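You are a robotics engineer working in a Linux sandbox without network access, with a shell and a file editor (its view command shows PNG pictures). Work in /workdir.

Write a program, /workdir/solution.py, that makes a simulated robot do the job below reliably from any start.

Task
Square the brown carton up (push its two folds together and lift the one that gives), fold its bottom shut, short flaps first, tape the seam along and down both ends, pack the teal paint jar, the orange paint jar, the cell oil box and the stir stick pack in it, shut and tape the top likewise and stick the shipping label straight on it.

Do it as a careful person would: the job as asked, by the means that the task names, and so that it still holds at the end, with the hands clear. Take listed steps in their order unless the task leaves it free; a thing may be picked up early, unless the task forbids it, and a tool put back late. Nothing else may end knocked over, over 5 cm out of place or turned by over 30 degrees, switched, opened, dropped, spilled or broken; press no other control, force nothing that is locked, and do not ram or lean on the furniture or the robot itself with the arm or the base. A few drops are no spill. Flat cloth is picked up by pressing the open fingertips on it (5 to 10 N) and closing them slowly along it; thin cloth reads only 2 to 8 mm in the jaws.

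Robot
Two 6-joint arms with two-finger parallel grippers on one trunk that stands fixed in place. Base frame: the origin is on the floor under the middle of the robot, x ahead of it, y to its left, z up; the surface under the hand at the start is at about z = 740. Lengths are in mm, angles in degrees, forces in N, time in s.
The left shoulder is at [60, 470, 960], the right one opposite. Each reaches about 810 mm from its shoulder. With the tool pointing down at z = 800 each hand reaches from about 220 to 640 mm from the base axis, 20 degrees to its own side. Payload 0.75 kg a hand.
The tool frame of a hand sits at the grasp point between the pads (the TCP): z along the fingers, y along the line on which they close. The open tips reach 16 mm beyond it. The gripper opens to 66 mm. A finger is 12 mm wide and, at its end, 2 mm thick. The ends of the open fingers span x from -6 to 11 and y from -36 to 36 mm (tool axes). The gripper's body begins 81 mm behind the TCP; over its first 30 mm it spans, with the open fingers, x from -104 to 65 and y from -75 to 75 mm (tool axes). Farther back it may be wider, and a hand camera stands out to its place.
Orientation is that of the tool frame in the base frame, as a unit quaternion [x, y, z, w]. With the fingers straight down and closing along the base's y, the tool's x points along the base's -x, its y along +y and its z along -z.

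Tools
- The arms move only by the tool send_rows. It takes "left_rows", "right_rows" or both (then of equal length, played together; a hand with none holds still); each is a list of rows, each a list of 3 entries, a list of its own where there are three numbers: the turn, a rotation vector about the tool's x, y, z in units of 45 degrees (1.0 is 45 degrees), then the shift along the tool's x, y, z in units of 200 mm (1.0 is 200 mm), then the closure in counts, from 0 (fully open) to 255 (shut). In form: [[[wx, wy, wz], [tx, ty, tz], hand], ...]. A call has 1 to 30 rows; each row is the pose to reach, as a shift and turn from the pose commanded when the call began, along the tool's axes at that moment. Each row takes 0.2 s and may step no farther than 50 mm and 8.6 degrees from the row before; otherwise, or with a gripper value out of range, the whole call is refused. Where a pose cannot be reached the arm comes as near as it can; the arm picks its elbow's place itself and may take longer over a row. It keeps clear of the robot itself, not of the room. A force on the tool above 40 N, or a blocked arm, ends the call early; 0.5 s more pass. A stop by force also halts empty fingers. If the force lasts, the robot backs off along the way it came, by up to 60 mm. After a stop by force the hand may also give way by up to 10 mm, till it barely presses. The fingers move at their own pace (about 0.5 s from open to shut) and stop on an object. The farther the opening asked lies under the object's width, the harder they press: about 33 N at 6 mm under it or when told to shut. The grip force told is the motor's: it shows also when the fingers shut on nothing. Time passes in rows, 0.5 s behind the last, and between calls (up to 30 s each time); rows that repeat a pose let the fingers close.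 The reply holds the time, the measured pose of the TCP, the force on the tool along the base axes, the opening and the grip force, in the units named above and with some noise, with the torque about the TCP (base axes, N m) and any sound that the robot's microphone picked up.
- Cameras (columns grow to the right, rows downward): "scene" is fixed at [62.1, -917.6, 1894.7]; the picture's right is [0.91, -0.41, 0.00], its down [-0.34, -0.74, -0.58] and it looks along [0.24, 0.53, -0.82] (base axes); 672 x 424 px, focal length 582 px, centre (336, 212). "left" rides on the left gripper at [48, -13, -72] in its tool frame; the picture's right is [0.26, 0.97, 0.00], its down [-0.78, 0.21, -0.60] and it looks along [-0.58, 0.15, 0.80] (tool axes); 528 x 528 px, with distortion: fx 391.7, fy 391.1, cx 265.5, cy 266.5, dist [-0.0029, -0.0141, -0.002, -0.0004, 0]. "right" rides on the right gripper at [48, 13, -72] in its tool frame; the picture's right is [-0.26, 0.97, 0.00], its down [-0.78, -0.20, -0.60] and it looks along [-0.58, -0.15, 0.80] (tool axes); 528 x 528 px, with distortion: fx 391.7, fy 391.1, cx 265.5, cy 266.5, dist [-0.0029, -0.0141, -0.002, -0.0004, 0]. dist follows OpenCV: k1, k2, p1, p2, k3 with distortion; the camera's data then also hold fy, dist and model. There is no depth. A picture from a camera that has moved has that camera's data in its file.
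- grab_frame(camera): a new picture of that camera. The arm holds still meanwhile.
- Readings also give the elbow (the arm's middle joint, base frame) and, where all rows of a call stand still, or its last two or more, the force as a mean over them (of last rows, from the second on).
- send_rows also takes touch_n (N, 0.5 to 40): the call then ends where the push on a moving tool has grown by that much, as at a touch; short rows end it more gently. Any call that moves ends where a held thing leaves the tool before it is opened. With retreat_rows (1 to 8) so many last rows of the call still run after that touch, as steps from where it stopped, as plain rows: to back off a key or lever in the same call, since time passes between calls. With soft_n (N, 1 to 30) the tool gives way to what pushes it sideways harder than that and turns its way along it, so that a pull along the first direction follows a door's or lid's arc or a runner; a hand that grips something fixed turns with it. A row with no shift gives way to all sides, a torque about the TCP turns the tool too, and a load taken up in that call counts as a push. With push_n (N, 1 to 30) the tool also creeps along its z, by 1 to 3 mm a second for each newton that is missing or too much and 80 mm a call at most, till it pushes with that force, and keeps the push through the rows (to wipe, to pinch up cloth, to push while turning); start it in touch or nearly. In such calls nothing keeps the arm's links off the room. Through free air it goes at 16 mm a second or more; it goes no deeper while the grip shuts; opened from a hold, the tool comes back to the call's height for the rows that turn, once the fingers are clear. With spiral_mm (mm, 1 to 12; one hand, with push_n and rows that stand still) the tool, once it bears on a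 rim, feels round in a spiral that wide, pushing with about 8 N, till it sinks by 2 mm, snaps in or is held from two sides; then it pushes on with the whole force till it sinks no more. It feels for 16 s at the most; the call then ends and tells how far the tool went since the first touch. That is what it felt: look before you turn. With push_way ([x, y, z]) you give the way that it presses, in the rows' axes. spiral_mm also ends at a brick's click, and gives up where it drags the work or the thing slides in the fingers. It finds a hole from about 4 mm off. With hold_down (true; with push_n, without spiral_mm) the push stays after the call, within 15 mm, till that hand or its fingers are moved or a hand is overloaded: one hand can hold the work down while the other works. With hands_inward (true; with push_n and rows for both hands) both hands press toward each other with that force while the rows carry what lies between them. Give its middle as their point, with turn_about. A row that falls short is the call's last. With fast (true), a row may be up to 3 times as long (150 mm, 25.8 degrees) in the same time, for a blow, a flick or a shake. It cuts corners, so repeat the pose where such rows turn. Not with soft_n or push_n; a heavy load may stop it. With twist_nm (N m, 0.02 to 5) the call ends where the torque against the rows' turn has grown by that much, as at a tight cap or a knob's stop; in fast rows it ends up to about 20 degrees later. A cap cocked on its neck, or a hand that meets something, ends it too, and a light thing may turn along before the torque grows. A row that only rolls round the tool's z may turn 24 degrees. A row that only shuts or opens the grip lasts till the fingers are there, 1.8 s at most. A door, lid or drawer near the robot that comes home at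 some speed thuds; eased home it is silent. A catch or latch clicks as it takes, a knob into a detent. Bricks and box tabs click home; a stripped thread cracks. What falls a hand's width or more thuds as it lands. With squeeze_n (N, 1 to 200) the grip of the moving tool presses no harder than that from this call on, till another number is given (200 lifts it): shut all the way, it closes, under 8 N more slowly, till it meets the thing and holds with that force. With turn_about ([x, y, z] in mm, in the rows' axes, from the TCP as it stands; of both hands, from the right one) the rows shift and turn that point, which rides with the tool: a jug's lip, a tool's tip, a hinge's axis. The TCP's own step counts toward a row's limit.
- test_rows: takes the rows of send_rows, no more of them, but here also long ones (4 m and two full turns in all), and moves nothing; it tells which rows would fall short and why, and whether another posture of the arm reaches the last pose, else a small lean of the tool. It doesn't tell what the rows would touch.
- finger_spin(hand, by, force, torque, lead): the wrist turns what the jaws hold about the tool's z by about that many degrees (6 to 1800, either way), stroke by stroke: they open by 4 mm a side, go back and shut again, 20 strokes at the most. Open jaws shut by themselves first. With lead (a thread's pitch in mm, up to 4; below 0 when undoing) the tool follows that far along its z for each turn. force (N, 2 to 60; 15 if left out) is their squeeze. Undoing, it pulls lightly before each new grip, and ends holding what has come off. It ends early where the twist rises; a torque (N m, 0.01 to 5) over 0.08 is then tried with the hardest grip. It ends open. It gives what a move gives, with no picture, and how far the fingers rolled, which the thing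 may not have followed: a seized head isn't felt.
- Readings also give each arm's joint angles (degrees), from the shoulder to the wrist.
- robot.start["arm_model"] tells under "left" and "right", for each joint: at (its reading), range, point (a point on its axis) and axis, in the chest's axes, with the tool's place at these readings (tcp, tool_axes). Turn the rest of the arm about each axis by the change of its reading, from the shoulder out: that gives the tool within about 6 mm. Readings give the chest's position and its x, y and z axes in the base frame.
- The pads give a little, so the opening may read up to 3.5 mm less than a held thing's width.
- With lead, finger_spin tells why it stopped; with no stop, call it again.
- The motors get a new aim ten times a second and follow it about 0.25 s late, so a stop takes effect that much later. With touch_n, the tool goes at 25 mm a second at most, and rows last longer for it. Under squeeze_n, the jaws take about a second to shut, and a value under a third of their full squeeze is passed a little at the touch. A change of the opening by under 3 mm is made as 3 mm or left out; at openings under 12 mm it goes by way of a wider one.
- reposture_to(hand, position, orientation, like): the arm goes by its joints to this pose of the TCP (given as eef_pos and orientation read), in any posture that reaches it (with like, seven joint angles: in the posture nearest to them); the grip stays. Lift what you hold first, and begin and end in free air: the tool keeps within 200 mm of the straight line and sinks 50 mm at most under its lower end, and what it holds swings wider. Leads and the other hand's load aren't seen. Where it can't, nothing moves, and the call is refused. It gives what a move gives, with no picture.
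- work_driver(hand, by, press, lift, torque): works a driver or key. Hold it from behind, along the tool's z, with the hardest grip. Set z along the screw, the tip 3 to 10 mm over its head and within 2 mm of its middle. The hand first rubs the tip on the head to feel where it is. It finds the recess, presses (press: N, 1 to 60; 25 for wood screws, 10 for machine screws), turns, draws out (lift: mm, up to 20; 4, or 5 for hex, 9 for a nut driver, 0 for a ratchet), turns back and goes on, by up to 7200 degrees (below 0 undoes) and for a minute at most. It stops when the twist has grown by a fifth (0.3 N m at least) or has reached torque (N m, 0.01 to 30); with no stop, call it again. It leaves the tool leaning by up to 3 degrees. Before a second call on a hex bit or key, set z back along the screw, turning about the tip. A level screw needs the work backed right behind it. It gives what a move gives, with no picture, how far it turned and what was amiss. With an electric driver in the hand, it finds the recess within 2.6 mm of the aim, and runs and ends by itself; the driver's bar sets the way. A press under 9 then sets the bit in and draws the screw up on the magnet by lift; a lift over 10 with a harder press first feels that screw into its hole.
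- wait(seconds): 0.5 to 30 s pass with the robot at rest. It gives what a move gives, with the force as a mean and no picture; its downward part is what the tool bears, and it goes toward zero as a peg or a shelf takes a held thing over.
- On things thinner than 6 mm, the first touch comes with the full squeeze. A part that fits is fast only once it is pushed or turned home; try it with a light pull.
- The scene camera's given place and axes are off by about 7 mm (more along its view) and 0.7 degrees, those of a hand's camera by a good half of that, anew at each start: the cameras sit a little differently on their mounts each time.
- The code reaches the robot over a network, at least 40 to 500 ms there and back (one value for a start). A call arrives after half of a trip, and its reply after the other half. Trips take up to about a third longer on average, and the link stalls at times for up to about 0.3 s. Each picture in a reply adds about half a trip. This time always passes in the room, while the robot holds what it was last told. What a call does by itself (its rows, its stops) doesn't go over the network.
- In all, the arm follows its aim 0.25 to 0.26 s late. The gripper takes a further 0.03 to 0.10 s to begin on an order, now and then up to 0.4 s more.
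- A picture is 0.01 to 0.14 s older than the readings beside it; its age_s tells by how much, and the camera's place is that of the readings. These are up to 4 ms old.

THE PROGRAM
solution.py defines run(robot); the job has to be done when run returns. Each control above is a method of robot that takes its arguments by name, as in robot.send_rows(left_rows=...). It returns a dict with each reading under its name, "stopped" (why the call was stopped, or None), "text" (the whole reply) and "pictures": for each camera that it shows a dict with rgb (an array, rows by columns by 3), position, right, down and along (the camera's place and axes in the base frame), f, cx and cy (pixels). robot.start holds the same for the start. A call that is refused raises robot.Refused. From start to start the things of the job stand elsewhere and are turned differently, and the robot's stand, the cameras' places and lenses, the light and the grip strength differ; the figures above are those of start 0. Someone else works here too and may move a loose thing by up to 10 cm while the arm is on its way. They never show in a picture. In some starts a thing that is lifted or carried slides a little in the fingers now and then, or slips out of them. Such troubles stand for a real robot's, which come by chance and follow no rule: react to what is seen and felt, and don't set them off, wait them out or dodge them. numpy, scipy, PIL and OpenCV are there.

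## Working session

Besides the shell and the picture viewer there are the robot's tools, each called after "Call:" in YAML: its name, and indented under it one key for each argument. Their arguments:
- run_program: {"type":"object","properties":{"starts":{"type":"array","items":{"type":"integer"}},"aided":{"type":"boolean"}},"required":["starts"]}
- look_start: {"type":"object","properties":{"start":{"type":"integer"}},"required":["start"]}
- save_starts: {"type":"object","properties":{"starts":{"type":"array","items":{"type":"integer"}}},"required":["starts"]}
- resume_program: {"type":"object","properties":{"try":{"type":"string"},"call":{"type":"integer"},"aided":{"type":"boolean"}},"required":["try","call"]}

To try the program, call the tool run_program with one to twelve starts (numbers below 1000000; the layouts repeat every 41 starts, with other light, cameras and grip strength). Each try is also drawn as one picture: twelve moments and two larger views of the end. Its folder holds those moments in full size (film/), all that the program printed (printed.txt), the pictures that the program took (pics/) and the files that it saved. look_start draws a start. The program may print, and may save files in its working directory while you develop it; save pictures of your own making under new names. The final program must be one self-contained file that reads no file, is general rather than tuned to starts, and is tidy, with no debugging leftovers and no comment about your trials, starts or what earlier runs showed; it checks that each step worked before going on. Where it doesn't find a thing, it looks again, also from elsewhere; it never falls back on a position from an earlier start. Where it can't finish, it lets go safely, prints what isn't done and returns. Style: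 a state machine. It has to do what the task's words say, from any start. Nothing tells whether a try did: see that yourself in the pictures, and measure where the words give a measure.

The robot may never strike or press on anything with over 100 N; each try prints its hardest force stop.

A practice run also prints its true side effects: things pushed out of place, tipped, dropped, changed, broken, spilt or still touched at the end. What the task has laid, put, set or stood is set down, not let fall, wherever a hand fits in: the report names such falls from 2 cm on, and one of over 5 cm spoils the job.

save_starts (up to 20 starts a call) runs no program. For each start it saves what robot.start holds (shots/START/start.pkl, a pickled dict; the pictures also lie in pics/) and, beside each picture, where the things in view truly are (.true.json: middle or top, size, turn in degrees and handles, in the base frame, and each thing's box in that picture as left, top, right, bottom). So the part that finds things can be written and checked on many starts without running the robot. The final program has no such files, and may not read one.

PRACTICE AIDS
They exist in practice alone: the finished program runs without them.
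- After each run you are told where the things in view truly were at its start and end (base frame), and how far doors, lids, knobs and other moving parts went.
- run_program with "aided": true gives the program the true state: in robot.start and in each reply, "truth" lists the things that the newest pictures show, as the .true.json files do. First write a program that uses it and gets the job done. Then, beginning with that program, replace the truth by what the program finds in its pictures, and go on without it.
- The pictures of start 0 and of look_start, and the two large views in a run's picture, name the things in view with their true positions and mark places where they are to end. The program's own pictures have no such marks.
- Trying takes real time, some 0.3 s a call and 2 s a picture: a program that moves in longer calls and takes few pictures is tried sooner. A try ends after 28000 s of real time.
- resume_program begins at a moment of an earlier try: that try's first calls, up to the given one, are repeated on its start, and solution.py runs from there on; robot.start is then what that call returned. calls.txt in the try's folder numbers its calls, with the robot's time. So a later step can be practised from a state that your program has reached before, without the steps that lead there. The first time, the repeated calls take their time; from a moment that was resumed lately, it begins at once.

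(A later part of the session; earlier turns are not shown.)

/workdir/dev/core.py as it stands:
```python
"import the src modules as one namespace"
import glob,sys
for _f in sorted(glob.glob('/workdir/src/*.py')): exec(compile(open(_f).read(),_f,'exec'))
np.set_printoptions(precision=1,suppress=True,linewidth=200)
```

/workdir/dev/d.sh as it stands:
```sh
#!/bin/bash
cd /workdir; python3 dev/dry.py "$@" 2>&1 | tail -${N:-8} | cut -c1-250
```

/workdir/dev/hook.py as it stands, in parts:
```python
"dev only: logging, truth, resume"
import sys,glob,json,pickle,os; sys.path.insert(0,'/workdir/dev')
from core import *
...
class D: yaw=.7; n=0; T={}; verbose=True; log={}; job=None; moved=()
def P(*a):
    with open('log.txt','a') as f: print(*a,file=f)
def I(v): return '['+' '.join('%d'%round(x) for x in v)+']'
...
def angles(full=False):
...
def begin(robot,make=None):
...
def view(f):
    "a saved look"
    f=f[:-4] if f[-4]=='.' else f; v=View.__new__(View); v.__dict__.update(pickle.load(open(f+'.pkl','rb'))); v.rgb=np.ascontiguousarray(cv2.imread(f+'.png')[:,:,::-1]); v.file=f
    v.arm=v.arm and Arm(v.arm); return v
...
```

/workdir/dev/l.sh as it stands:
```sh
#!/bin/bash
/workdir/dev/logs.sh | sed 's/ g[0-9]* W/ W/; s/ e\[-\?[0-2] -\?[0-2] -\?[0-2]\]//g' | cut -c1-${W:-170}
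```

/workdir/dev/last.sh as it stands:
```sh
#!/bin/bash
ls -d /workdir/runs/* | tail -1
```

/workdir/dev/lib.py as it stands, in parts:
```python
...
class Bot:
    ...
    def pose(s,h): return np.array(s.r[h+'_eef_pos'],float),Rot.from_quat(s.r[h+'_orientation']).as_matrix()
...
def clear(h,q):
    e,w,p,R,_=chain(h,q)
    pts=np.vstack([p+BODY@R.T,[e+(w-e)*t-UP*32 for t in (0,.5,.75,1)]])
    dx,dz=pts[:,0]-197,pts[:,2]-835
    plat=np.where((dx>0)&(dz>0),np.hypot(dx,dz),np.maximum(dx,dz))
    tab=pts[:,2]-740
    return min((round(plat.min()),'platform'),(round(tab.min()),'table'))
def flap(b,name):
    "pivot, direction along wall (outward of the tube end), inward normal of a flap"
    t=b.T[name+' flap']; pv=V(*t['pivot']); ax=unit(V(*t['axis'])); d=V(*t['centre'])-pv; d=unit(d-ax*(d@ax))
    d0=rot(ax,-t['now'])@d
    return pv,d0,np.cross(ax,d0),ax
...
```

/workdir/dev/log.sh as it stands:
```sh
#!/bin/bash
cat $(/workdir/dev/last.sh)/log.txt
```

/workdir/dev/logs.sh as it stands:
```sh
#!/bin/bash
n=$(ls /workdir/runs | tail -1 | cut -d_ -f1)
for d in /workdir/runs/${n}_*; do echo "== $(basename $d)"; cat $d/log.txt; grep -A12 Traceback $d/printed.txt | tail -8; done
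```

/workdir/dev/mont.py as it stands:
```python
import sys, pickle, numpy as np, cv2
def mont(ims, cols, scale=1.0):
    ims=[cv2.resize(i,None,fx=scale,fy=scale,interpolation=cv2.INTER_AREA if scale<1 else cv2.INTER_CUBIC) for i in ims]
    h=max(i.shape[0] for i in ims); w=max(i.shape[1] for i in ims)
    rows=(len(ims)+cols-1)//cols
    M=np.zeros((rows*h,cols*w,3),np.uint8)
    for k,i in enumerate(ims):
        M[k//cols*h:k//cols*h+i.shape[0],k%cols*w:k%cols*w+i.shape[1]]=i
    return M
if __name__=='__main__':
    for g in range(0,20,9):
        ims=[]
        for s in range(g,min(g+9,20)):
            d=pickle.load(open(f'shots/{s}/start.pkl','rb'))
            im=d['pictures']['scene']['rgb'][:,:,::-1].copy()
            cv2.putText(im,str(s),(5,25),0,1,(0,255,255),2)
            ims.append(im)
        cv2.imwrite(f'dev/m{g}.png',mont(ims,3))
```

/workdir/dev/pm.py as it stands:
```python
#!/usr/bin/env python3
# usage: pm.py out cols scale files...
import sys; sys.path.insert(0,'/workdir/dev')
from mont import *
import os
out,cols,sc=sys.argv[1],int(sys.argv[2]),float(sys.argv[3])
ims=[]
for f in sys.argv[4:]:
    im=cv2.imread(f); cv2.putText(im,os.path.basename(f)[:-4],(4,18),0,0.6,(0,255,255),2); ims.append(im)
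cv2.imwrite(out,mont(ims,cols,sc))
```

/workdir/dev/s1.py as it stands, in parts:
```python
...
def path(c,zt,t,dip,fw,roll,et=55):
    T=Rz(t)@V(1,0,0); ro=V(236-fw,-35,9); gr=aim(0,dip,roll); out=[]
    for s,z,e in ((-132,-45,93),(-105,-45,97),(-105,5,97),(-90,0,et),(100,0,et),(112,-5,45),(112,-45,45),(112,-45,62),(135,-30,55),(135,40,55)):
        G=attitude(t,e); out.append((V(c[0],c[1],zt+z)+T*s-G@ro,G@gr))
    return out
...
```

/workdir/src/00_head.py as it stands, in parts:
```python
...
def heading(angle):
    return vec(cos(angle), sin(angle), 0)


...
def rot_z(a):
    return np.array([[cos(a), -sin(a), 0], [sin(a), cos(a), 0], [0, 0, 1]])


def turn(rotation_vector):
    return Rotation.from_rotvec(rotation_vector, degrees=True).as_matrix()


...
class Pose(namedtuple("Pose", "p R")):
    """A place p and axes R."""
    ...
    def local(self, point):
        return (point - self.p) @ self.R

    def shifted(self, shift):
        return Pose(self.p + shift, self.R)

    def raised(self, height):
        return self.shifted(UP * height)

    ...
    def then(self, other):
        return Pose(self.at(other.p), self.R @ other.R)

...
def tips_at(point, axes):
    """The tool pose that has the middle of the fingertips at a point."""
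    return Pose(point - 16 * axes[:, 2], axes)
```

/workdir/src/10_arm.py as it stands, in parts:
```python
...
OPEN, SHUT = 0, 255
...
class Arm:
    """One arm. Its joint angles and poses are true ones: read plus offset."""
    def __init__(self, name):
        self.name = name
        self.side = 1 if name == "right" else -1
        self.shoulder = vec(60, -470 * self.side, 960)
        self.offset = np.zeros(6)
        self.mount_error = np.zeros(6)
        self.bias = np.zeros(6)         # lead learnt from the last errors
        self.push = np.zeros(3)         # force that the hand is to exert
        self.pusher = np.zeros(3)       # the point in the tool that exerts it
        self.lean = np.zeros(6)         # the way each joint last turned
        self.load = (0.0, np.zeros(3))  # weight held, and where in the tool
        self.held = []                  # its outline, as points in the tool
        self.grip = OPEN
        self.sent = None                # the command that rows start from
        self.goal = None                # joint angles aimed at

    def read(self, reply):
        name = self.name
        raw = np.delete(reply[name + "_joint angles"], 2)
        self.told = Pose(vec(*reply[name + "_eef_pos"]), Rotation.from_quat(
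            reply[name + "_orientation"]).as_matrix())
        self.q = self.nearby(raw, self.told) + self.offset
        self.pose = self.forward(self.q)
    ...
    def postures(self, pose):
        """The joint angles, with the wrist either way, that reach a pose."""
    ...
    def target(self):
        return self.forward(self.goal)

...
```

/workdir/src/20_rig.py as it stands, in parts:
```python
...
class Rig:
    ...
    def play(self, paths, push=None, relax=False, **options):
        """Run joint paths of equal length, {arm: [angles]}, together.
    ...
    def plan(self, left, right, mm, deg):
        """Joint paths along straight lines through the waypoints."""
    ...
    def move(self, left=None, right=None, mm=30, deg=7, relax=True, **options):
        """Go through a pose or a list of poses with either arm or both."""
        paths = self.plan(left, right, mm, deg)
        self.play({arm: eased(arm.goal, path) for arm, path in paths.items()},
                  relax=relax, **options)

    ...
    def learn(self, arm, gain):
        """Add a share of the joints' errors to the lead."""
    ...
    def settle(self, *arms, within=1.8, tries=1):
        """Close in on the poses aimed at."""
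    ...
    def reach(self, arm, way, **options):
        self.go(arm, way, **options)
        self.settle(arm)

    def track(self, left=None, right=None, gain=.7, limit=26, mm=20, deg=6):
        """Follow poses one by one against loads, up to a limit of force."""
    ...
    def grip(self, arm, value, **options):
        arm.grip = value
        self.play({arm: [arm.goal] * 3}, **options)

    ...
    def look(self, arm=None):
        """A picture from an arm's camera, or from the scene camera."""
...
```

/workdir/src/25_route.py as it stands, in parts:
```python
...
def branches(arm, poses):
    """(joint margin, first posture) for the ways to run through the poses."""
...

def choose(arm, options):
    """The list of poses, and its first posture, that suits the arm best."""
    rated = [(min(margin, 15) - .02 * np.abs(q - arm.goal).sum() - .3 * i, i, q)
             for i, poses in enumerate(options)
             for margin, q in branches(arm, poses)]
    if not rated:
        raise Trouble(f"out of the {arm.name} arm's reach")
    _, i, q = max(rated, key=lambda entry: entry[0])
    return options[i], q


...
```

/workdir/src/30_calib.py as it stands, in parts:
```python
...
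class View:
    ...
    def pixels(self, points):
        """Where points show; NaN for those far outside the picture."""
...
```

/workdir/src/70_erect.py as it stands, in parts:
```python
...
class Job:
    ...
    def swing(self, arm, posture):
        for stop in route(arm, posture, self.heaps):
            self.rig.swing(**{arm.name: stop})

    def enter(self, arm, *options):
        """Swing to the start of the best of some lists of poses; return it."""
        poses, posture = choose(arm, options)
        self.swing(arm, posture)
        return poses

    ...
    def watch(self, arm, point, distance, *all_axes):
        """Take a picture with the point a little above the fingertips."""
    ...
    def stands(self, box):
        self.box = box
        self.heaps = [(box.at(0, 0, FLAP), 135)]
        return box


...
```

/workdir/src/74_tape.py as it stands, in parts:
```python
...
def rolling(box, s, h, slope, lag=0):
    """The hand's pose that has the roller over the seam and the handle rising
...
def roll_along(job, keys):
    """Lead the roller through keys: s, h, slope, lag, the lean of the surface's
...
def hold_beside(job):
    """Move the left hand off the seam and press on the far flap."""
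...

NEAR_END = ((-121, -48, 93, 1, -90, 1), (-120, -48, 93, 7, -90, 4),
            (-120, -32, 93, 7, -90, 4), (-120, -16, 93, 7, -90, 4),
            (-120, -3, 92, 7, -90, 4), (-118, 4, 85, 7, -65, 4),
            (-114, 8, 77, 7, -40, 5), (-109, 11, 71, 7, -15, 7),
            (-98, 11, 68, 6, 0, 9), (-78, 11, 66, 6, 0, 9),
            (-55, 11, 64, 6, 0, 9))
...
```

```bash
cd /workdir && W=300 dev/l.sh | sed 's/bite\[[^]]*\] //; s/W90 //'; python3 dev/pm.py dev/a.png 3 .9 $(dev/last.sh)/L*.png
```

```text
== 075_start7
resumed from /workdir/runs/074_start7/states.bin 222 dist 0.4
#224  roller[-135 -2 -51] e93 turn[-0.8  0.4] F[-10 13 0] g21.8 r e[0 0 -3] B:92,90,90,90 in[384 -114 911 -33]
#225  roller[-136 -2 -47] e93 turn[-0.4  0.6] F[-1 0 -9] g21.8 r B:92,90,90,90 in[384 -114 911 -33]
#226  roller[-120 -4 -49] e93 turn[-0.8  0.6] F[-11 12 -1] g21.8 r B:92,90,90,90 in[384 -114 911 -33]
    heard 227 rip
#227  roller[-121 -2 -50] e92 turn[-0.5  7. ] F[2 -9 -9] g23.0 r B:92,90,90,90 in[384 -114 911 -33]
    heard 228 rip
#228  roller[-118 -3 -36] e93 turn[-1.1  6.5] F[-4 0 -10] g23.0 r B:92,90,90,90 in[383 -113 912 -33]
#229  roller[-117 -2 -23] e93 turn[-0.2  6.7] F[2 -8 -10] g23.0 r e[0 0 -5] B:92,90,90,90 in[381 -112 913 -33]
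    heard 230 rip
#230  roller[-117 -4 -7] e92 turn[-0.9  6.9] F[-6 2 -10] g23.0 r B:92,90,90,90 in[381 -112 913 -33]
    heard 231 rip
#231  roller[-102 0 11] e87 turn[-1.   5.9] F[-10 9 5] g23.0 r e[6 1 8] B:92,90,90,90 in[384 -114 911 -33]
    heard 232 rip
#232  roller[-64 4 11] e87 turn[-0.8  0.2] F[-5 10 6] g21.8 r e[14 4 4] B:92,90,90,90 in[384 -114 911 -33]
#233  roller[-70 2 11] e79 turn[-0.2  0.4] F[-1 8 6] g21.8 r e[8 1 4] B:92,90,90,90 in[384 -114 911 -33]
    heard 234 rip
#234  roller[-73 -1 10] e74 turn[-0.9  0.2] F[-2 9 8] g21.8 r e[0 -1 5] B:92,90,90,90 in[384 -114 911 -33]
    heard 235 rip
#235  roller[-69 -3 10] e71 turn[-0.8  0.5] F[-3 7 9] g21.8 r e[-9 -3 5] B:92,90,90,90 in[384 -114 911 -33]
    heard 236 rip
#236  roller[-44 -4 10] e68 turn[-0.8  1. ] F[-3 5 6] g21.8 r e[-5 -2 5] B:92,90,90,90 in[384 -114 911 -33]
#238  roller[-44 -4 10] e68 turn[-0.8  1.1] F[-2 5 6] g21.8 l B:92,90,90,90 in[384 -114 911 -33]
#239  roller[-44 -4 10] e68 turn[-0.7  1.1] F[-2 5 6] g21.8 l B:92,90,90,90 in[384 -114 911 -33]
    heard 241 rip
#241  roller[-27 -3 10] e60 turn[-0.6  4. ] F[-1 1 9] g22.2 r e[-6 0 1] B:92,90,90,90 in[384 -114 911 -33]
    heard 242 rip
#242  roller[2 -3 10] e55 turn[-1.2  6.3] F[-2 -6 1] g22.8 r e[-3 2 -1] B:92,90,90,90 in[384 -114 911 -33]
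    heard 243 rip
#243  roller[30 -1 11] e50 turn[-0.9  7.1] F[-5 -7 0] g22.8 r B:92,90,90,90 in[384 -114 911 -33]
    heard 244 rip
#244  roller[64 -3 11] e47 turn[-0.8  6.6] F[-5 -8 0] g23.0 r B:92,90,90,90 in[384 -114 911 -33]
    heard 245 rip
#245  roller[90 -5 10] e44 turn[-1.   6.8] F[-6 -8 -1] g23.0 r B:92,90,90,90 in[384 -114 911 -33]
#247  roller[137 -3 -13] e52 turn[-0.5 -1.7] F[-4 -5 -7] g22.2 r e[6 -2 -5] B:92,90,90,90 in[384 -114 911 -33]
#248  roller[126 -4 -12] e49 turn[-0.1 -1.8] F[-7 -8 -6] g22.0 r e[-5 0 -7] B:92,90,90,90 in[384 -114 911 -33]
#249  roller[121 -3 -6] e45 turn[-0.6 -2.4] F[-4 -9 -6] g22.0 r e[-5 1 -3] B:92,90,90,90 in[384 -114 911 -33]
#250  roller[111 2 5] e41 turn[-0.3 -2.7] F[-2 -5 -3] g22.2 r e[-6 2 5] B:92,90,90,90 in[384 -114 911 -33]
#251  roller[112 2 5] e39 turn[-0.8 -3.1] F[4 1 1] g22.2 r e[1 2 7] B:92,90,90,90 in[384 -114 911 -33]
#252  roller[111 1 5] e35 turn[-1.8 -1.4] F[7 1 7] g22.0 r e[9 1 13] B:92,90,90,90 in[384 -114 911 -33]
#253  roller[106 1 5] e31 turn[-2.3  1.5] F[11 3 10] g21.8 r e[15 -1 16] B:92,90,90,90 in[388 -117 911 -32]
#254  roller[93 -1 5] e25 turn[-2.8  6.8] F[12 0 12] g23.0 r e[13 0 13] B:92,90,90,90 in[401 -124 911 -31]
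```

```bash
cd /workdir && cat > dev/seq.py <<'E'
#!/usr/bin/env python3
# usage: seq.py x y z half_mm size cols [run] [glob] -- crops of all looks of the last run round a point -> dev/a.png
import sys,glob,subprocess; sys.path.insert(0,'/workdir/dev')
from hook import *
a=sys.argv; x,y,z,hw,size,cols=map(float,a[1:7]); size=int(size); cols=int(cols)
run='/workdir/runs/'+a[7] if len(a)>7 and a[7]!='-' else subprocess.check_output('/workdir/dev/last.sh').decode().strip()
ims=[]
for f in sorted(glob.glob(run+'/L'+(a[8] if len(a)>8 else '*')+'.png')):
    v=view(f); p=vec(x,y,z); c=v.pixels(p[None])[0]; h=hw*v.lens[0,0]/norm(p-v.pose.p)
    if np.isnan(c).any() or h>264: c=vec(*v.rgb.shape[1::-1])/2; h=264
    k=size/2/h; im=cv2.warpAffine(v.rgb[:,:,::-1],np.array([[k,0,size/2-k*c[0]],[0,k,size/2-k*c[1]]]),(size,size),flags=cv2.INTER_CUBIC)
    im=(255*(im/255)**.8).astype(np.uint8); cv2.putText(im,f.split('/')[-1][1:-4],(3,16),0,.55,(0,255,255),2); ims.append(im)
while len(ims)%cols: ims.append(ims[0]*0)
cv2.imwrite('/workdir/dev/a.png',np.vstack([np.hstack(ims[i:i+cols]) for i in range(0,len(ims),cols)]))
E
python3 dev/seq.py 385 -115 919 170 400 3 - '2[3-9]*'
```

```text
(no output)
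```

View /workdir/dev/a.png

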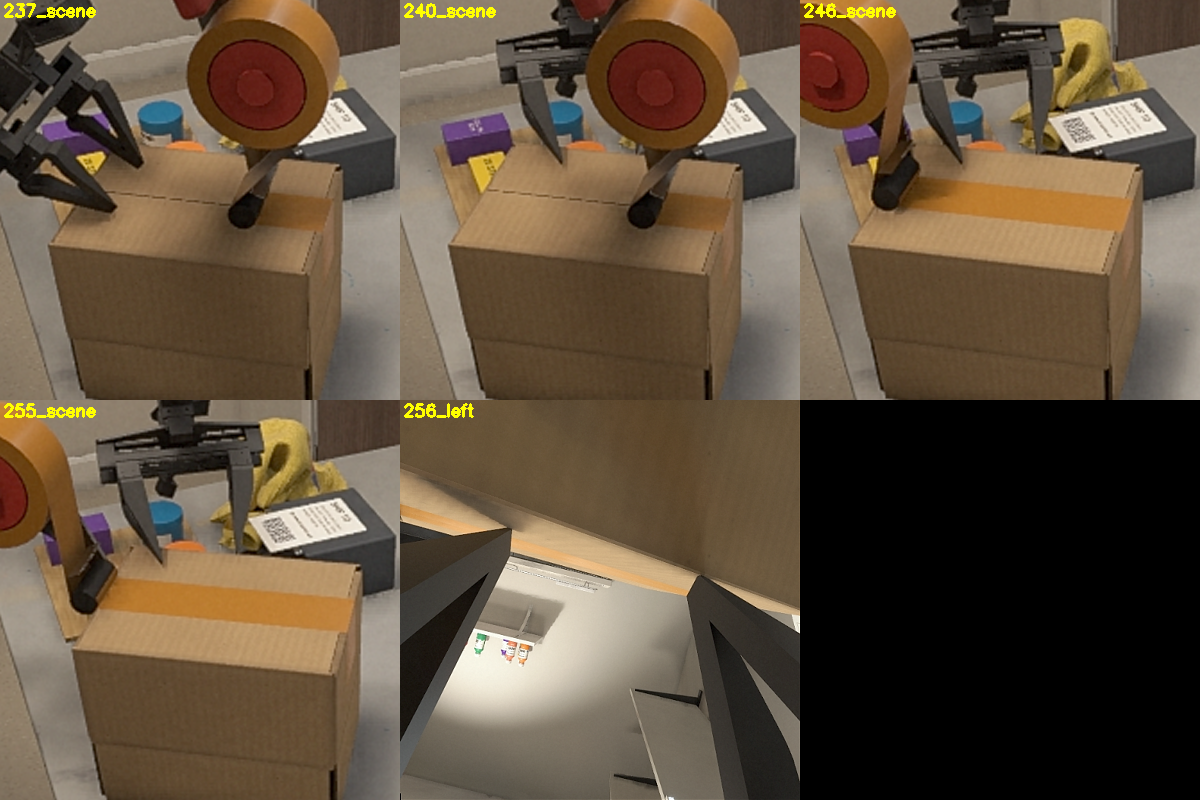

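```bash
cd /workdir && python3 - <<'E'
s=open('src/74_tape.py').read()
a=s.index("NEAR_END = ")
s=s[:a]+'''NEAR_END = ((-121, -50, 93, 1, -90, 1), (-120, -50, 93, 7, -90, 3),
            (-120, -33, 93, 7, -90, 3), (-120, -17, 93, 7, -90, 3),
            (-120, -6, 92, 5, -90, 3), (-118, 3, 86, 2, -65, 3),
            (-113, 8, 79, 0, -35, 5), (-105, 11, 73, 0, 0, 7),
            (-85, 11, 70, 0, 0, 8), (-55, 11, 66, 0, 0, 8))
ALONG = ((-25, 11, 66, 0, 0, 8), (10, 11, 65, 0, 0, 8), (45, 11, 63, 0, 0, 8),
         (75, 11, 58, 1, 0, 6), (95, 11, 53, 1, 0, 5))
FAR_END = ((105, 11, 51, 0, 0, 5), (112, 9, 50, 0, 25, 4),
           (117, 4, 50, 0, 55, 4), (119, -4, 49, 0, 80, 3),
           (119, -16, 47, -2, 90, 3), (119, -30, 45, -5, 90, 3),
           (120, -45, 44, -7, 90, 3), (120, -58, 44, -7, 90, 3))
CUT = ((120, -58, 52, -6, 90, 3), (123, -58, 60, -5, 90, 3),
       (126, -58, 68, -5, 90, 3), (129, -58, 76, -5, 90, 3))
'''
open('src/74_tape.py','w').write(s)
E
cat > dev/exp.py <<'E'
from hook import *
def run(robot):
    j=begin(robot); rig=j.rig; L,R=rig.arms; b=j.box; rig.look(); D.verbose=False; D.gun=1; D.inside=True
    rig.reach(R,rolling(b,-138,-50,93),mm=12)
    roll_along(j,NEAR_END); hold_beside(j); roll_along(j,ALONG); roll_along(j,FAR_END); rig.look()
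    roll_along(j,CUT); rig.look(); rig.go(R,rolling(b,150,-50,70),mm=8); rig.go(R,rolling(b,160,40,65),mm=12); rig.look()
    rig.go(L,L.target.raised(60)); j.swing(R,choose(R,[[rolling(b,-190,30,70)]])[1]); rig.look()
    j.watch(L,b.at(108,0,-30),260,*[aim(az,dip,180) for az in (-40,-60) for dip in (15,25)])
E
dev/d.sh 074_start7 222
```

```text
dry end 265
```

Call:
resume_program:
  try: "074_start7"
  call: 222
  aided: true

```text
start 7: the program ran to its end; ended at 503 s after 45 calls; force stops 0; side effects: kit gun is still touched; picture: runs/076_start7/film.png
truly, at the start (base frame, mm): brown carton middle [393.0, -88.0, 742.0], turned -87.0 degrees; teal paint jar middle [440.0, 258.0, 769.0], turned -91.0 degrees; brown carton inside top [349.0, -90.0, 818.0], turned -87.0 degrees; orange paint jar middle [438.0, 158.0, 769.0], turned -91.0 degrees; cell oil box middle [341.0, 275.0, 766.0], turned -91.0 degrees; stir stick pack middle [339.0, 172.0, 761.0], turned -91.0 degrees; shipping label middle [576.0, 122.0, 815.0], turned -91.0 degrees; order board middle [384.0, 209.0, 744.0], turned -91.0 degrees; brown carton left bottom flap middle [307.0, -62.0, 748.0], turned to 0.0 degrees (shut 90.0, open 0.0); brown carton front bottom flap middle [305.0, -92.0, 742.0], turned to 0.0 degrees (shut 90.0, open 0.0); brown carton left wall middle [392.0, -58.0, 748.0], turned to 2.0 degrees (shut 90.0, open 0.0); brown carton back bottom flap middle [312.0, -242.0, 751.0], turned to 0.0 degrees (shut 90.0, open 0.0); brown carton back wall middle [401.0, -238.0, 751.0], turned to 178.0 degrees (shut 90.0, open 0.0); brown carton left top flap middle [477.0, -53.0, 748.0], turned to 0.0 degrees (shut 90.0, open 0.0); brown carton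 front top flap middle [482.0, -83.0, 742.0], turned to 0.0 degrees (shut 90.0, open 0.0); brown carton right bottom flap middle [318.0, -272.0, 744.0], turned to -0.0 degrees (shut 90.0, open 0.0)
truly, at the end (base frame, mm): brown carton middle [340.0, -183.0, 866.0], turned -34.0 degrees; teal paint jar middle [440.0, 258.0, 769.0], turned -91.0 degrees; brown carton inside top [383.0, -119.0, 911.0], turned -34.0 degrees; orange paint jar middle [438.0, 158.0, 769.0], turned -91.0 degrees; cell oil box middle [341.0, 275.0, 766.0], turned -91.0 degrees; stir stick pack middle [339.0, 172.0, 761.0], turned -91.0 degrees; shipping label middle [576.0, 122.0, 815.0], turned -91.0 degrees; red tape gun middle [535.0, -221.0, 1093.0], turned -38.0 degrees; brown carton left wall middle [294.0, -59.0, 866.0], turned to 90.1 degrees (shut 90.0, open 0.0); brown carton left bottom flap middle [326.0, -80.0, 911.0], turned to 92.9 degrees (shut 90.0, open 0.0); brown carton right bottom flap middle [440.0, -157.0, 913.0], turned to 90.5 degrees (shut 90.0, open 0.0); brown carton back bottom flap middle [404.0, -86.0, 917.0], turned to 90.4 degrees (shut 90.0, open 0.0); brown carton front bottom flap middle [362.0, -151.0, 917.0], turned to 90.3 degrees (shut 90.0, open 0.0); brown carton left top flap middle [294.0, -59.0, 782.0], turned to 0.0 degrees (shut 90.0, open 0.0); brown carton back wall middle [426.0, -55.0, 866.0], turned to 89.9 degrees (shut 90.0, open 0.0); brown carton right wall middle [472.0, -178.0, 866.0], turned to 90.1 degrees (shut 90.0, open 0.0)
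truly, parts that move: brown carton left bottom flap turns from 90 (shut) to 0 (open) degrees: 0 at the start, 0 to 92.9 on the way, 92.9 at the end; brown carton front bottom flap turns from 90 (shut) to 0 (open) degrees: 0 at the start, 0 to 90.4 on the way, 90.3 at the end; brown carton left wall turns from 90 (shut) to 0 (open) degrees: 2 at the start, 2 to 90.1 on the way, 90.1 at the end; brown carton back bottom flap turns from 90 (shut) to 0 (open) degrees: 0 at the start, 0 to 90.4 on the way, 90.4 at the end; brown carton back wall turns from 90 (shut) to 0 (open) degrees: 178 at the start, 89.9 to 178 on the way, 89.9 at the end; brown carton left top flap turns from 90 (shut) to 0 (open) degrees: 0 at the start, 0 to 0 on the way, 0 at the end; brown carton front top flap turns from 90 (shut) to 0 (open) degrees: 0 at the start, 0 to 0.9 on the way, 0.7 at the end; brown carton right bottom flap turns from 90 (shut) to 0 (open) degrees: -0 at the start, -0 to 90.5 on the way, 90.5 at the end
```

```bash
cd /workdir && W=300 dev/l.sh | sed 's/bite\[[^]]*\] //; s/W90 //; s/B:92,90,90,90//; s/in.384 -114 911 -33.//' | tr '\n' '|' | sed 's/|    heard [0-9]* / HEARD /g' | tr '|' '\n';  python3 dev/seq.py 340 -90 919 170 400 3 - '2[3-9]*'
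```

```text
== 076_start7
resumed from /workdir/runs/074_start7/states.bin 222 dist 0.4
#224  roller[-135 -3 -53] e93 turn[-0.6  0.5] F[-10 12 0] g21.8 r  
#225  roller[-136 -1 -51] e92 turn[-0.4  0.6] F[-9 11 -2] g21.8 r  
#226  roller[-119 -2 -48] e93 turn[-0.8  0.3] F[-10 11 -2] g21.8 r   HEARD rip
#227  roller[-120 -3 -51] e92 turn[-0.7  5.9] F[4 -9 -7] g22.5 r e[-3 0 1]   HEARD rip
#228  roller[-121 -2 -37] e92 turn[-0.5  6.8] F[3 -9 -10] g22.8 r  
#229  roller[-117 -3 -23] e93 turn[-0.5  6.4] F[2 -9 -10] g22.8 r e[-1 -1 -3]  in[382 -113 912 -33]
#230  roller[-121 -2 -9] e90 turn[-0.8  6.6] F[-6 3 -7] g22.8 r  
#231  roller[-115 1 3] e84 turn[-0.6  5.6] F[-9 11 2] g22.5 r e[7 2 2]  
#232  roller[-112 -1 5] e76 turn[-0.7  4.2] F[-7 11 2] g22.2 r e[7 2 -2]  
#233  roller[-113 -9 5] e71 turn[-1.1  2.6] F[-4 11 2] g22.0 r e[-4 -2 -5]   HEARD rip
#234  roller[-89 -2 11] e68 turn[-0.6  2.1] F[-2 11 4] g21.8 r   HEARD rip
#235  roller[-56 0 10] e65 turn[-0.3  1.5] F[-2 9 3] g21.8 r  
#236  roller[-58 -2 11] e65 turn[-0.8  1.8] F[-2 10 2] g21.8 l  
#237  roller[-58 -2 11] e65 turn[-0.8  1.8] F[-2 10 2] g21.8 l  
#238  roller[-57 -2 11] e65 turn[-0.8  1.8] F[-2 9 2] g21.8 l   HEARD rip
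#239  roller[-28 -4 10] e65 turn[-0.9  1.9] F[-1 0 -1] g21.8 r   HEARD rip
#240  roller[4 0 11] e63 turn[-0.6  1.8] F[-3 -9 -3] g21.8 r   HEARD rip
#241  roller[43 -1 10] e62 turn[-0.6  1.5] F[-4 -8 -3] g21.8 r   HEARD rip
#242  roller[76 0 10] e58 turn[-0.3  1.7] F[-4 -9 -5] g21.8 r   HEARD rip
#243  roller[97 -2 11] e52 turn[-0.5  1.8] F[-5 -8 -5] g21.8 r  
#244  roller[110 0 6] e51 turn[0.  0.9] F[-6 -8 -8] g22.0 r e[4 -1 -1]  
#245  roller[110 0 6] e50 turn[-0.   0.8] F[-6 -9 -7] g21.8 r  
#246  roller[112 0 5] e50 turn[-0.6  0.3] F[-3 -7 -5] g21.8 r e[-5 1 3]  
#247  roller[114 3 4] e48 turn[-0.  -0.1] F[3 1 3] g21.8 r e[-2 1 8]  
#248  roller[115 5 3] e43 turn[-1.   0.6] F[5 0 8] g21.8 r e[8 1 13]  
#249  roller[119 2 -32] e44 turn[-0.1 -3.7] F[2 0 -1] g22.8 r e[3 0 -1]   HEARD rip
#250  roller[119 -2 -46] e43 turn[-0.5 -4.9] F[4 1 0] g22.8 r e[3 -2 -1]  
#251  roller[121 -1 -60] e43 turn[-0.2 -5.3] F[5 0 0] g22.8 r e[4 -1 -2]   HEARD snap
#253  roller[122 1 -60] e52 turn[-0.3 -5. ] F[11 10 -3] g22.8 r e[3 0 0]  
#254  roller[128 -1 -58] e60 turn[-1.3 -5.2] F[11 9 0] g22.8 r e[6 -1 3]  
#255  roller[138 0 -56] e69 turn[-1.1 -5.4] F[11 9 3] g22.8 r e[8 -1 6]  
#256  roller[145 -1 -51] e77 turn[-1.9 -5.4] F[11 6 7] g23.0 r e[11 0 11]  
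#258  roller[167 -3 -58] e75 turn[-0.2 -4.8] F[-3 -6 -6] g22.8 r  
#259  roller[178 0 31] e70 turn[-0.  -4.8] F[-5 -10 -11] g22.8 r  
#261  roller[177 0 31] e70 turn[-0.  -4.8] F[-6 -9 -10] g22.8 l  
#262  roller[16 29 87] e74 turn[-0.1 -4.4] F[1 8 0] g22.8 r e[3 0 1]  
#263  roller[-171 -3 23] e75 turn[-0.6 -4.4] F[0 1 0] g22.8 r  
#265  roller[-170 -1 23] e75 turn[-0.2 -4.7] F[-1 2 1] g22.8 l  
#266  roller[-170 -1 23] e75 turn[-0.2 -4.7] F[-1 1 0] g22.5 l  
```

View /workdir/dev/a.png

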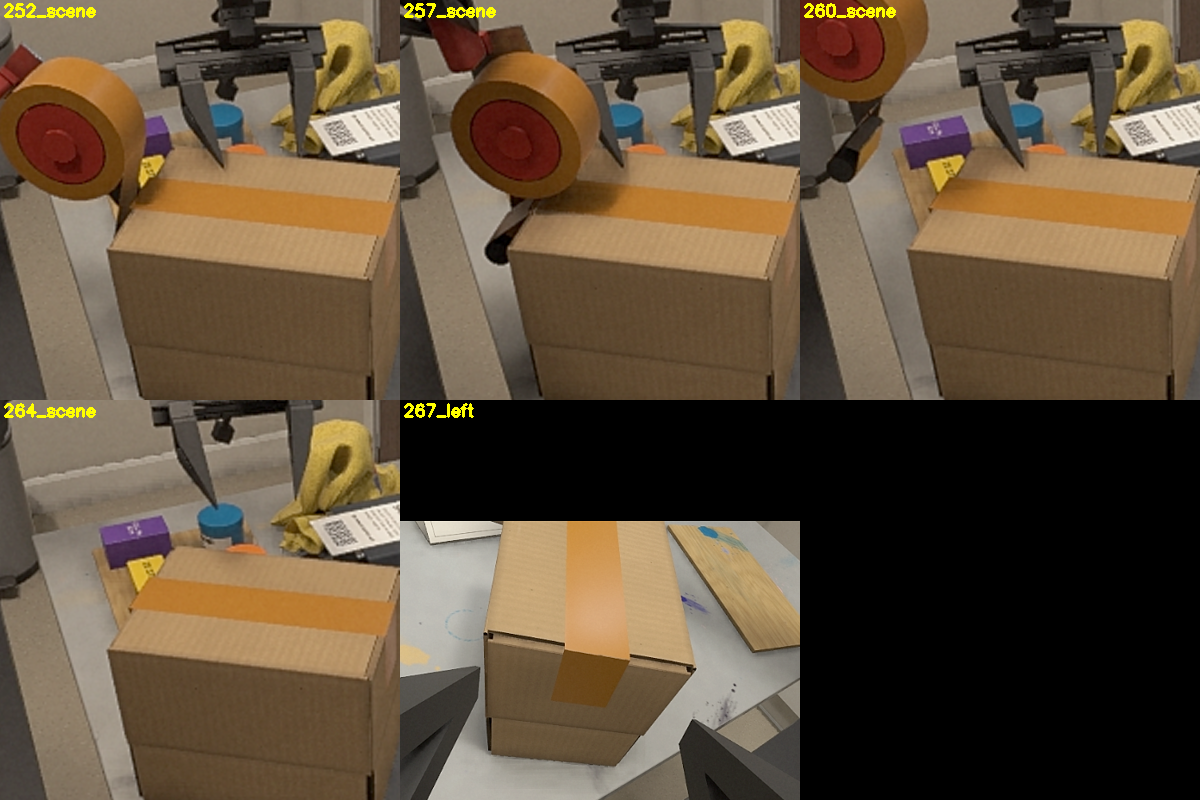

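```bash
cd /workdir
cat > src/74_tape.py <<'E'
# ---------------------------------------------------------------- taping

ROLLER = vec(236, -35, 0)       # in the gun's axes, from its handle's middle
BITE = vec(40, 0, -4)
GRIP = Pose(vec(39, 0, -6), aim(0, 37, 180))    # once the gun has drooped
GUN_OUTLINE = [(x, y, z) for z in (-29, 29) for x, y in (
    (248, -35), (236, -47), (189, 25), (173, 64), (134, 80), (95, 64))]

# The roller's way: s, h, the handle's slope, how far the gun yields in the
# grip, the lean of the surface's normal toward the left end, and the force.
NEAR_END = ((-120, -52, 93, 1, -90, 1), (-119, -52, 93, 7, -90, 3),
            (-119, -34, 93, 7, -90, 3), (-119, -17, 93, 7, -90, 3),
            (-119, -4, 92, 6, -90, 3), (-118, 8, 87, 3, -90, 2),
            (-111, 14, 80, 2, -45, 1), (-100, 11, 74, 1, 0, 5),
            (-82, 10, 70, 1, 0, 8), (-55, 10, 66, 1, 0, 8))
ALONG = ((-25, 10, 66, 1, 0, 8), (10, 10, 65, 1, 0, 8), (45, 10, 63, 1, 0, 8),
         (75, 10, 59, 1, 0, 6), (97, 10, 55, 1, 0, 5))
FAR_END = ((112, 10, 53, 1, 0, 2), (121, 6, 52, 0, 0, 1),
           (122, -7, 50, 0, 45, 1), (119, -17, 47, -2, 90, 3),
           (119, -30, 45, -5, 90, 3), (119, -45, 43, -6, 90, 3),
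           (119, -62, 43, -6, 90, 3))
CUT = ((119, -62, 52, -6, 90, 3), (122, -62, 60, -5, 90, 3),
       (125, -62, 68, -5, 90, 3))


def take_gun(job):
    rig, right = job.rig, job.right
    gun = see_gun(job)
    right.grip = OPEN
    poses = job.enter(right, *[
        [bite.raised(110), bite.raised(22), bite]
        for off in (0, 5, -5, 10, -10)
        for bite in [gun.then(Pose(BITE, aim(off, 55, 180)))]], enough=5)
    job.gun_home = right.goal, poses[2]
    rig.reach(right, poses[1], mm=20)
    rig.track(right=[poses[2].raised(8), poses[2]])
    rig.grip(right, SHUT)
    right.carry(4.3, GRIP.local(vec(115, 10, 0)), GRIP.local(vec(*GUN_OUTLINE)))
    right.pusher = GRIP.local(ROLLER)
    rig.go(right, poses[0], mm=12)


def return_gun(job):
    rig, right = job.rig, job.right
    above, bite = job.gun_home
    job.swing(right, above)
    rig.go(right, bite.raised(55), mm=15)
    right.carry()
    rig.go(right, bite, mm=8)
    rig.grip(right, OPEN)
    rig.go(right, bite.raised(110), mm=20)


def rolling(box, s, h, slope, lag=0):
    """The hand's pose that has the roller over the seam and the handle rising
    ahead by a slope, when the gun yields in the grip by the angle lag."""
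    def axes(angle):
        down = -cos(angle) * box.along - sin(angle) * UP
        return np.c_[down, np.cross(down, box.across), -box.across]

    return Pose(box.at(s, 0, h) - axes(slope) @ (ROLLER - GRIP.p),
                axes(slope + lag) @ GRIP.R)


def roll_along(job, way):
    rig, right, box = job.rig, job.right, job.box
    for s, h, slope, lag, lean, force in way:
        normal = sin(lean) * box.along + cos(lean) * UP
        rig.play(rig.plan(None, rolling(box, s, h, slope, lag), 6, 2.5),
                 push={right: -force * normal})
        rig.learn(right, .35)


def hold_seam(job):
    """Press both long flaps down with the open jaws of the left hand."""
    rig, left, box = job.rig, job.left, job.box
    left.grip = OPEN
    poses = job.enter(left, *[
        [tips_at(box.at(62, 0, h), box.aim(180, dip))
         for h in (85, 55, 42, 30, 18, 9, 4)] for dip in (42, 34)])
    rig.settle(left)
    rig.track(left=poses[1:])
    rig.move(poses[-1], push={left: -8 * UP}, relax=False)


def hold_beside(job):
    """Move the left hand off the seam and press on the far flap."""
    rig, left, box = job.rig, job.left, job.box
    beside = tips_at(box.at(15, 54, 3), box.aim(115, 34))
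    rig.go(left, [left.target.raised(30),
                  left.target.raised(35).shifted(75 * box.across),
                  beside.raised(30)], mm=15)
    rig.settle(left)
    rig.go(left, beside, mm=8, relax=False, push={left: -14 * UP})


def lay_tape(job):
    """Run the gun up the right end, along the seam and down the left end."""
    rig, left, right, box = job.rig, job.left, job.right, job.box
    job.enter(right, [rolling(box, -165, 10, 90)]
              + [rolling(box, *key[:4]) for key in NEAR_END + ALONG + FAR_END])
    rig.reach(right, [rolling(box, -150, -40, 93), rolling(box, -136, -52, 93)],
              mm=12)
    roll_along(job, NEAR_END)
    hold_beside(job)
    roll_along(job, ALONG + FAR_END)
    rig.heard.clear()
    for key in CUT:
        if "snap" not in "".join(rig.heard):
            roll_along(job, [key])
    rig.go(right, [rolling(box, 150, -55, 60), rolling(box, 150, 70, 65),
                   rolling(box, -60, 70, 65)], mm=15)
    rig.go(left, left.target.raised(60))


E
python3 - <<'E'
s=open('/workdir/src/10_arm.py').read()
s=s.replace('''        self.push = np.zeros(3)         # force that the hand is to exert
        self.pusher = np.zeros(3)       # the point in the tool that exerts it
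''','''        self.push = np.zeros(3)         # force that the hand is to exert
''').replace('''        self.load = (0.0, np.zeros(3))  # weight held, and where in the tool
        self.held = []                  # its outline, as points in the tool
''','').replace('''        self.goal = None                # joint angles aimed at
''','''        self.goal = None                # joint angles aimed at
        self.carry()

    def carry(self, weight=0.0, centre=(0, 0, 0), outline=()):
        """Note what is held; its centre and outline are in the tool's axes."""
        self.load, self.held = (weight, centre), list(outline)
        self.pusher = np.zeros(3)       # the point that exerts the push
''')
open('/workdir/src/10_arm.py','w').write(s)
s=open('/workdir/src/25_route.py').read()
s=s.replace('''def choose(arm, options):
    """The list of poses, and its first posture, that suits the arm best."""
    rated = [(min(margin, 15) - .02 * np.abs(q - arm.goal).sum() - .3 * i, i, q)
             for i, poses in enumerate(options)
             for margin, q in branches(arm, poses)]''','''def choose(arm, options, enough=15):
    """The list of poses, and its first posture, that suits the arm best."""
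    rated = [(min(margin, enough) - .02 * np.abs(q - arm.goal).sum() - .3 * i,
              i, q) for i, poses in enumerate(options)
             for margin, q in branches(arm, poses)]''')
open('/workdir/src/25_route.py','w').write(s)
s=open('/workdir/src/70_erect.py').read()
s=s.replace("def enter(self, arm, *options):","def enter(self, arm, *options, enough=15):").replace("choose(arm, options)","choose(arm, options, enough)")
open('/workdir/src/70_erect.py','w').write(s)
E
cat > /tmp/t.py <<'E'
import sys; sys.path.insert(0,'/workdir/dev')
from hook import *
L,R=Arm('left'),Arm('right')
def held(c,seam,dip,roll,end,flip,cone=0):
    al=heading(seam); axes=turn(roll*al)@turn(cone*al)@aim(seam+(180 if end>0 else 0),dip,flip)
    return tips_at(c+end*108*al,axes)
for pick in ((384,-114,147),(370,-120,150),(400,-120,152),(335,-120,148)):
 for fin in ((370,-290,90),(400,-250,100)):
  for flip in (0,180):
   for sg in (1,-1):
    out=[]
    for arm,end in ((L,1),(R,-1)):
        c=vec(*pick[:2],864); m=vec(370,-130,930); f=vec(*fin[:2],795)
        keys=[(c,pick[2],48,0),(c+60*UP,pick[2],48,0),(m,120,35,0),(m,95,15,0),(m,95,0,0)]+[(m,95,0,sg*r) for r in (45,90,135,180)]+[(m,95,-20,sg*180),((m+f)/2+60*UP,fin[2],-38,sg*180),(f,fin[2],-38,sg*180)]
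        ps=[held(*k,end,flip) for k in keys]
        out.append([int(m) for m,q in branches(arm,ps)] or 'x%s'%[i for i,p in enumerate(ps) if not arm.postures(p)])
    print(pick,fin,flip,sg,out)
E
python3 /tmp/t.py
```

```text
(384, -114, 147) (370, -290, 90) 0 1 [[4], [10]]
(384, -114, 147) (370, -290, 90) 0 -1 [[4], 'x[]']
(384, -114, 147) (370, -290, 90) 180 1 [[4], 'x[]']
(384, -114, 147) (370, -290, 90) 180 -1 [[4], [10]]
(384, -114, 147) (400, -250, 100) 0 1 [[6], [10]]
(384, -114, 147) (400, -250, 100) 0 -1 [[6], 'x[]']
(384, -114, 147) (400, -250, 100) 180 1 [[6], 'x[]']
(384, -114, 147) (400, -250, 100) 180 -1 [[6], [10]]
(370, -120, 150) (370, -290, 90) 0 1 [[4], [10]]
(370, -120, 150) (370, -290, 90) 0 -1 [[4], 'x[]']
(370, -120, 150) (370, -290, 90) 180 1 [[4], 'x[]']
(370, -120, 150) (370, -290, 90) 180 -1 [[4], [10]]
(370, -120, 150) (400, -250, 100) 0 1 [[6], [10]]
(370, -120, 150) (400, -250, 100) 0 -1 [[6], 'x[]']
(370, -120, 150) (400, -250, 100) 180 1 [[6], 'x[]']
(370, -120, 150) (400, -250, 100) 180 -1 [[6], [10]]
(400, -120, 152) (370, -290, 90) 0 1 [[4], 'x[0, 1]']
(400, -120, 152) (370, -290, 90) 0 -1 [[4], 'x[0, 1]']
(400, -120, 152) (370, -290, 90) 180 1 [[4], 'x[0, 1]']
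(400, -120, 152) (370, -290, 90) 180 -1 [[4], 'x[0, 1]']
(400, -120, 152) (400, -250, 100) 0 1 [[6], 'x[0, 1]']
(400, -120, 152) (400, -250, 100) 0 -1 [[6], 'x[0, 1]']
(400, -120, 152) (400, -250, 100) 180 1 [[6], 'x[0, 1]']
(400, -120, 152) (400, -250, 100) 180 -1 [[6], 'x[0, 1]']
(335, -120, 148) (370, -290, 90) 0 1 [[4], [20]]
(335, -120, 148) (370, -290, 90) 0 -1 [[4], 'x[]']
(335, -120, 148) (370, -290, 90) 180 1 [[4], 'x[]']
(335, -120, 148) (370, -290, 90) 180 -1 [[4], [19]]
(335, -120, 148) (400, -250, 100) 0 1 [[6], [20]]
(335, -120, 148) (400, -250, 100) 0 -1 [[6], 'x[]']
(335, -120, 148) (400, -250, 100) 180 1 [[6], 'x[]']
(335, -120, 148) (400, -250, 100) 180 -1 [[6], [20]]
```

```bash
cd /workdir && cat > src/76_pack.py <<'E'
# ---------------------------------------------------------------- packing

def turn_over(job, place):
    """Lift the carton between the open jaws of both hands, which press on its
    end walls, roll it over and stand it on a place."""
    rig, left, right, box = job.rig, job.left, job.right, job.box
    depth = 50
    start = box.at(0, 0, -depth)
    end = vec(*place.centre[:2], TABLE + depth)
    high = vec(place.centre[0] + 10, -150, TABLE + 190)

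    def hands(centre, seam, dip, roll=0, out=0):
        along = heading(seam)
        return [tips_at(centre + side * (HALF_LONG + 6 * abs(sin(dip)) + out)
                        * along,
                        turn(roll * along) @ aim(seam + 90 + 90 * side, dip, 180))
                for side in (LEFT, RIGHT)]

    def squeeze(*keys, force=7, **options):
        inward = force * heading(keys[-1][1])
        rig.move(*map(list, zip(*[hands(*key) for key in keys])), relax=False,
                 push={left: -inward, right: inward}, **options)

    lifted = (start + high) / 2
    way = ([(start + 40 * UP, box.seam, 58), (lifted, box.seam - 20, 45),
            (high, 110, 25), (high, place.seam, 0)]
           + [(high, place.seam, 0, -roll) for roll in (45, 90, 135, 180)]
           + [(end + 60 * UP, place.seam, -38, -180),
              (end + 12 * UP, place.seam, -38, -180)])
    entry = [(start + 110 * UP, box.seam, 58, 0, 14), (start, box.seam, 58, 0, 14)]
    left.grip = right.grip = OPEN
    for arm, poses in zip(rig.arms, zip(*[hands(*key) for key in entry + way])):
        job.enter(arm, poses)
    rig.move(*hands(*entry[1]), mm=20)
    rig.settle(left, right)
    squeeze((start, box.seam, 58), force=0, mm=5)
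    squeeze((start, box.seam, 58))
    for key in way[:4]:
        squeeze(key, mm=12, deg=4)
    squeeze(*way[4:8], deg=6)
    squeeze(*way[8:], mm=12, deg=4)
    squeeze((end - 2 * UP, place.seam, -38, -180), mm=4)
    rig.move(*hands(end, place.seam, -38, -180, 10), mm=5)
    rig.move(*map(list, zip(hands(end + 25 * UP, place.seam, -38, -180, 45),
                            hands(end + 150 * UP, place.seam, -38, -180, 60))))
    job.stands(place)


E
cat > dev/exp.py <<'E'
from hook import *
def run(robot):
    j=begin(robot); rig=j.rig; L,R=rig.arms; b=j.box; rig.look(); D.verbose=False; D.gun=1; D.inside=True
    bite=Pose(rot_z(.7)@vec(358,-578,777),rot_z(-11.3)).then(Pose(BITE,aim(10,55,180))); j.gun_home=choose(R,[[bite.raised(110),bite]])[1],bite
    lay_tape(j); D.gun=0; rig.look(); return_gun(j); rig.look(R); P(D.T['red tape gun']['centre'],D.T['red tape gun']['yaw']); core.see_box(j)
    D.verbose=True; P('flip',D.n); turn_over(j,Box(355,-215,95,ON_BOTTOM)); rig.look(); P(angles(1))
E
dev/d.sh 074_start7 222
```

```text
FAILED 265 Trouble("out of the right arm's reach") [('exp.py', 6), ('76_pack.py', 33), ('70_erect.py', 23), ('25_route.py', 41)]
dry end 265
```

```bash
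cd /workdir && cat > /tmp/t.py <<'E'
import sys; sys.path.insert(0,'/workdir/dev')
from hook import *
L,R=Arm('left'),Arm('right')
def hands(centre, seam, dip, roll=0, out=0, flip=180):
        along = heading(seam)
        return [tips_at(centre + side * (HALF_LONG + 6 * abs(sin(dip)) + out)* along, turn(roll * along) @ aim(seam + 90 + 90 * side, dip, flip)) for side in (LEFT, RIGHT)]
start=vec(384,-114,869); high=vec(365,-150,930); end=vec(355,-215,790)
for k in [(start + 110 * UP, 147, 58, 0, 14),(start + 70 * UP, 147, 58, 0, 14),(start,147,58,0,14),(start + 40 * UP, 147, 58), ((start+high)/2, 127, 45),(high, 110, 25), (high, 95, 0)]+[(high, 95, 0, -roll) for roll in (45, 90, 135, 180)]+[(end + 60 * UP, 95, -38, -180),(end,95,-38,-180),(end+150*UP,95,-38,-180,60)]:
    print([[I(q) for q in a.postures(p)] for a,p in zip((L,R),hands(*k))])
E
python3 /tmp/t.py
```

```text
[['[75 23 77 -25 58 -129]', '[75 23 77 155 -58 51]'], []]
[['[75 25 82 -27 52 -125]', '[75 25 82 153 -52 55]'], ['[23 52 33 28 112 63]']]
[['[75 30 87 -32 42 -118]', '[75 30 87 148 -42 62]'], ['[23 53 45 27 100 57]', '[23 53 45 -153 -100 -123]']]
[['[74 29 81 -28 48 -124]', '[74 29 81 152 -48 56]'], ['[24 49 45 27 103 60]']]
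[['[68 22 101 -40 17 -130]', '[68 22 101 140 -17 50]'], ['[15 34 80 41 87 58]', '[15 34 80 -139 -87 -122]']]
[['[59 21 111 147 19 27]', '[59 21 111 -33 -19 -153]'], ['[4 24 105 61 86 49]', '[4 24 105 -119 -86 -131]']]
[['[47 36 107 136 61 25]', '[47 36 107 -44 -61 -155]'], ['[-1 28 124 85 93 27]', '[-1 28 124 -95 -93 -153]']]
[['[47 36 107 136 61 -20]', '[47 36 107 -44 -61 160]'], ['[-1 28 124 85 93 -18]', '[-1 28 124 -95 -93 162]']]
[['[47 36 107 136 61 -65]', '[47 36 107 -44 -61 115]'], ['[-1 28 124 85 93 -63]', '[-1 28 124 -95 -93 117]']]
[['[47 36 107 136 61 -110]', '[47 36 107 -44 -61 70]'], ['[-1 28 124 85 93 -108]', '[-1 28 124 -95 -93 72]']]
[['[47 36 107 136 61 -155]', '[47 36 107 -44 -61 25]'], ['[-1 28 124 85 93 -153]', '[-1 28 124 -95 -93 27]']]
[['[56 40 85 73 23 -90]', '[56 40 85 -107 -23 90]'], ['[-5 18 127 59 65 -141]', '[-5 18 127 -121 -65 39]']]
[['[56 47 84 89 22 -107]', '[56 47 84 -91 -22 73]'], ['[-5 28 127 64 60 -152]', '[-5 28 127 -116 -60 28]']]
[['[52 22 96 62 29 -80]', '[52 22 96 -118 -29 100]'], ['[-15 7 120 49 81 -130]', '[-15 7 120 -131 -81 50]']]
```

```bash
cd /workdir && python3 - <<'E'
s=open('src/76_pack.py').read()
s=s.replace("depth = 50","depth = 38").replace("TABLE + 190","TABLE + 195").replace("box.seam, 58","box.seam, 70").replace("start + 110 * UP","start + 65 * UP").replace("box.seam - 20, 45","box.seam - 20, 50")
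s=s.replace("    left.grip = right.grip = OPEN\n","    left.grip = right.grip = OPEN\n    job.heaps = [(box.centre, 120)]\n")
open('src/76_pack.py','w').write(s)
E
dev/d.sh 074_start7 222
```

```text
dry end 280
```

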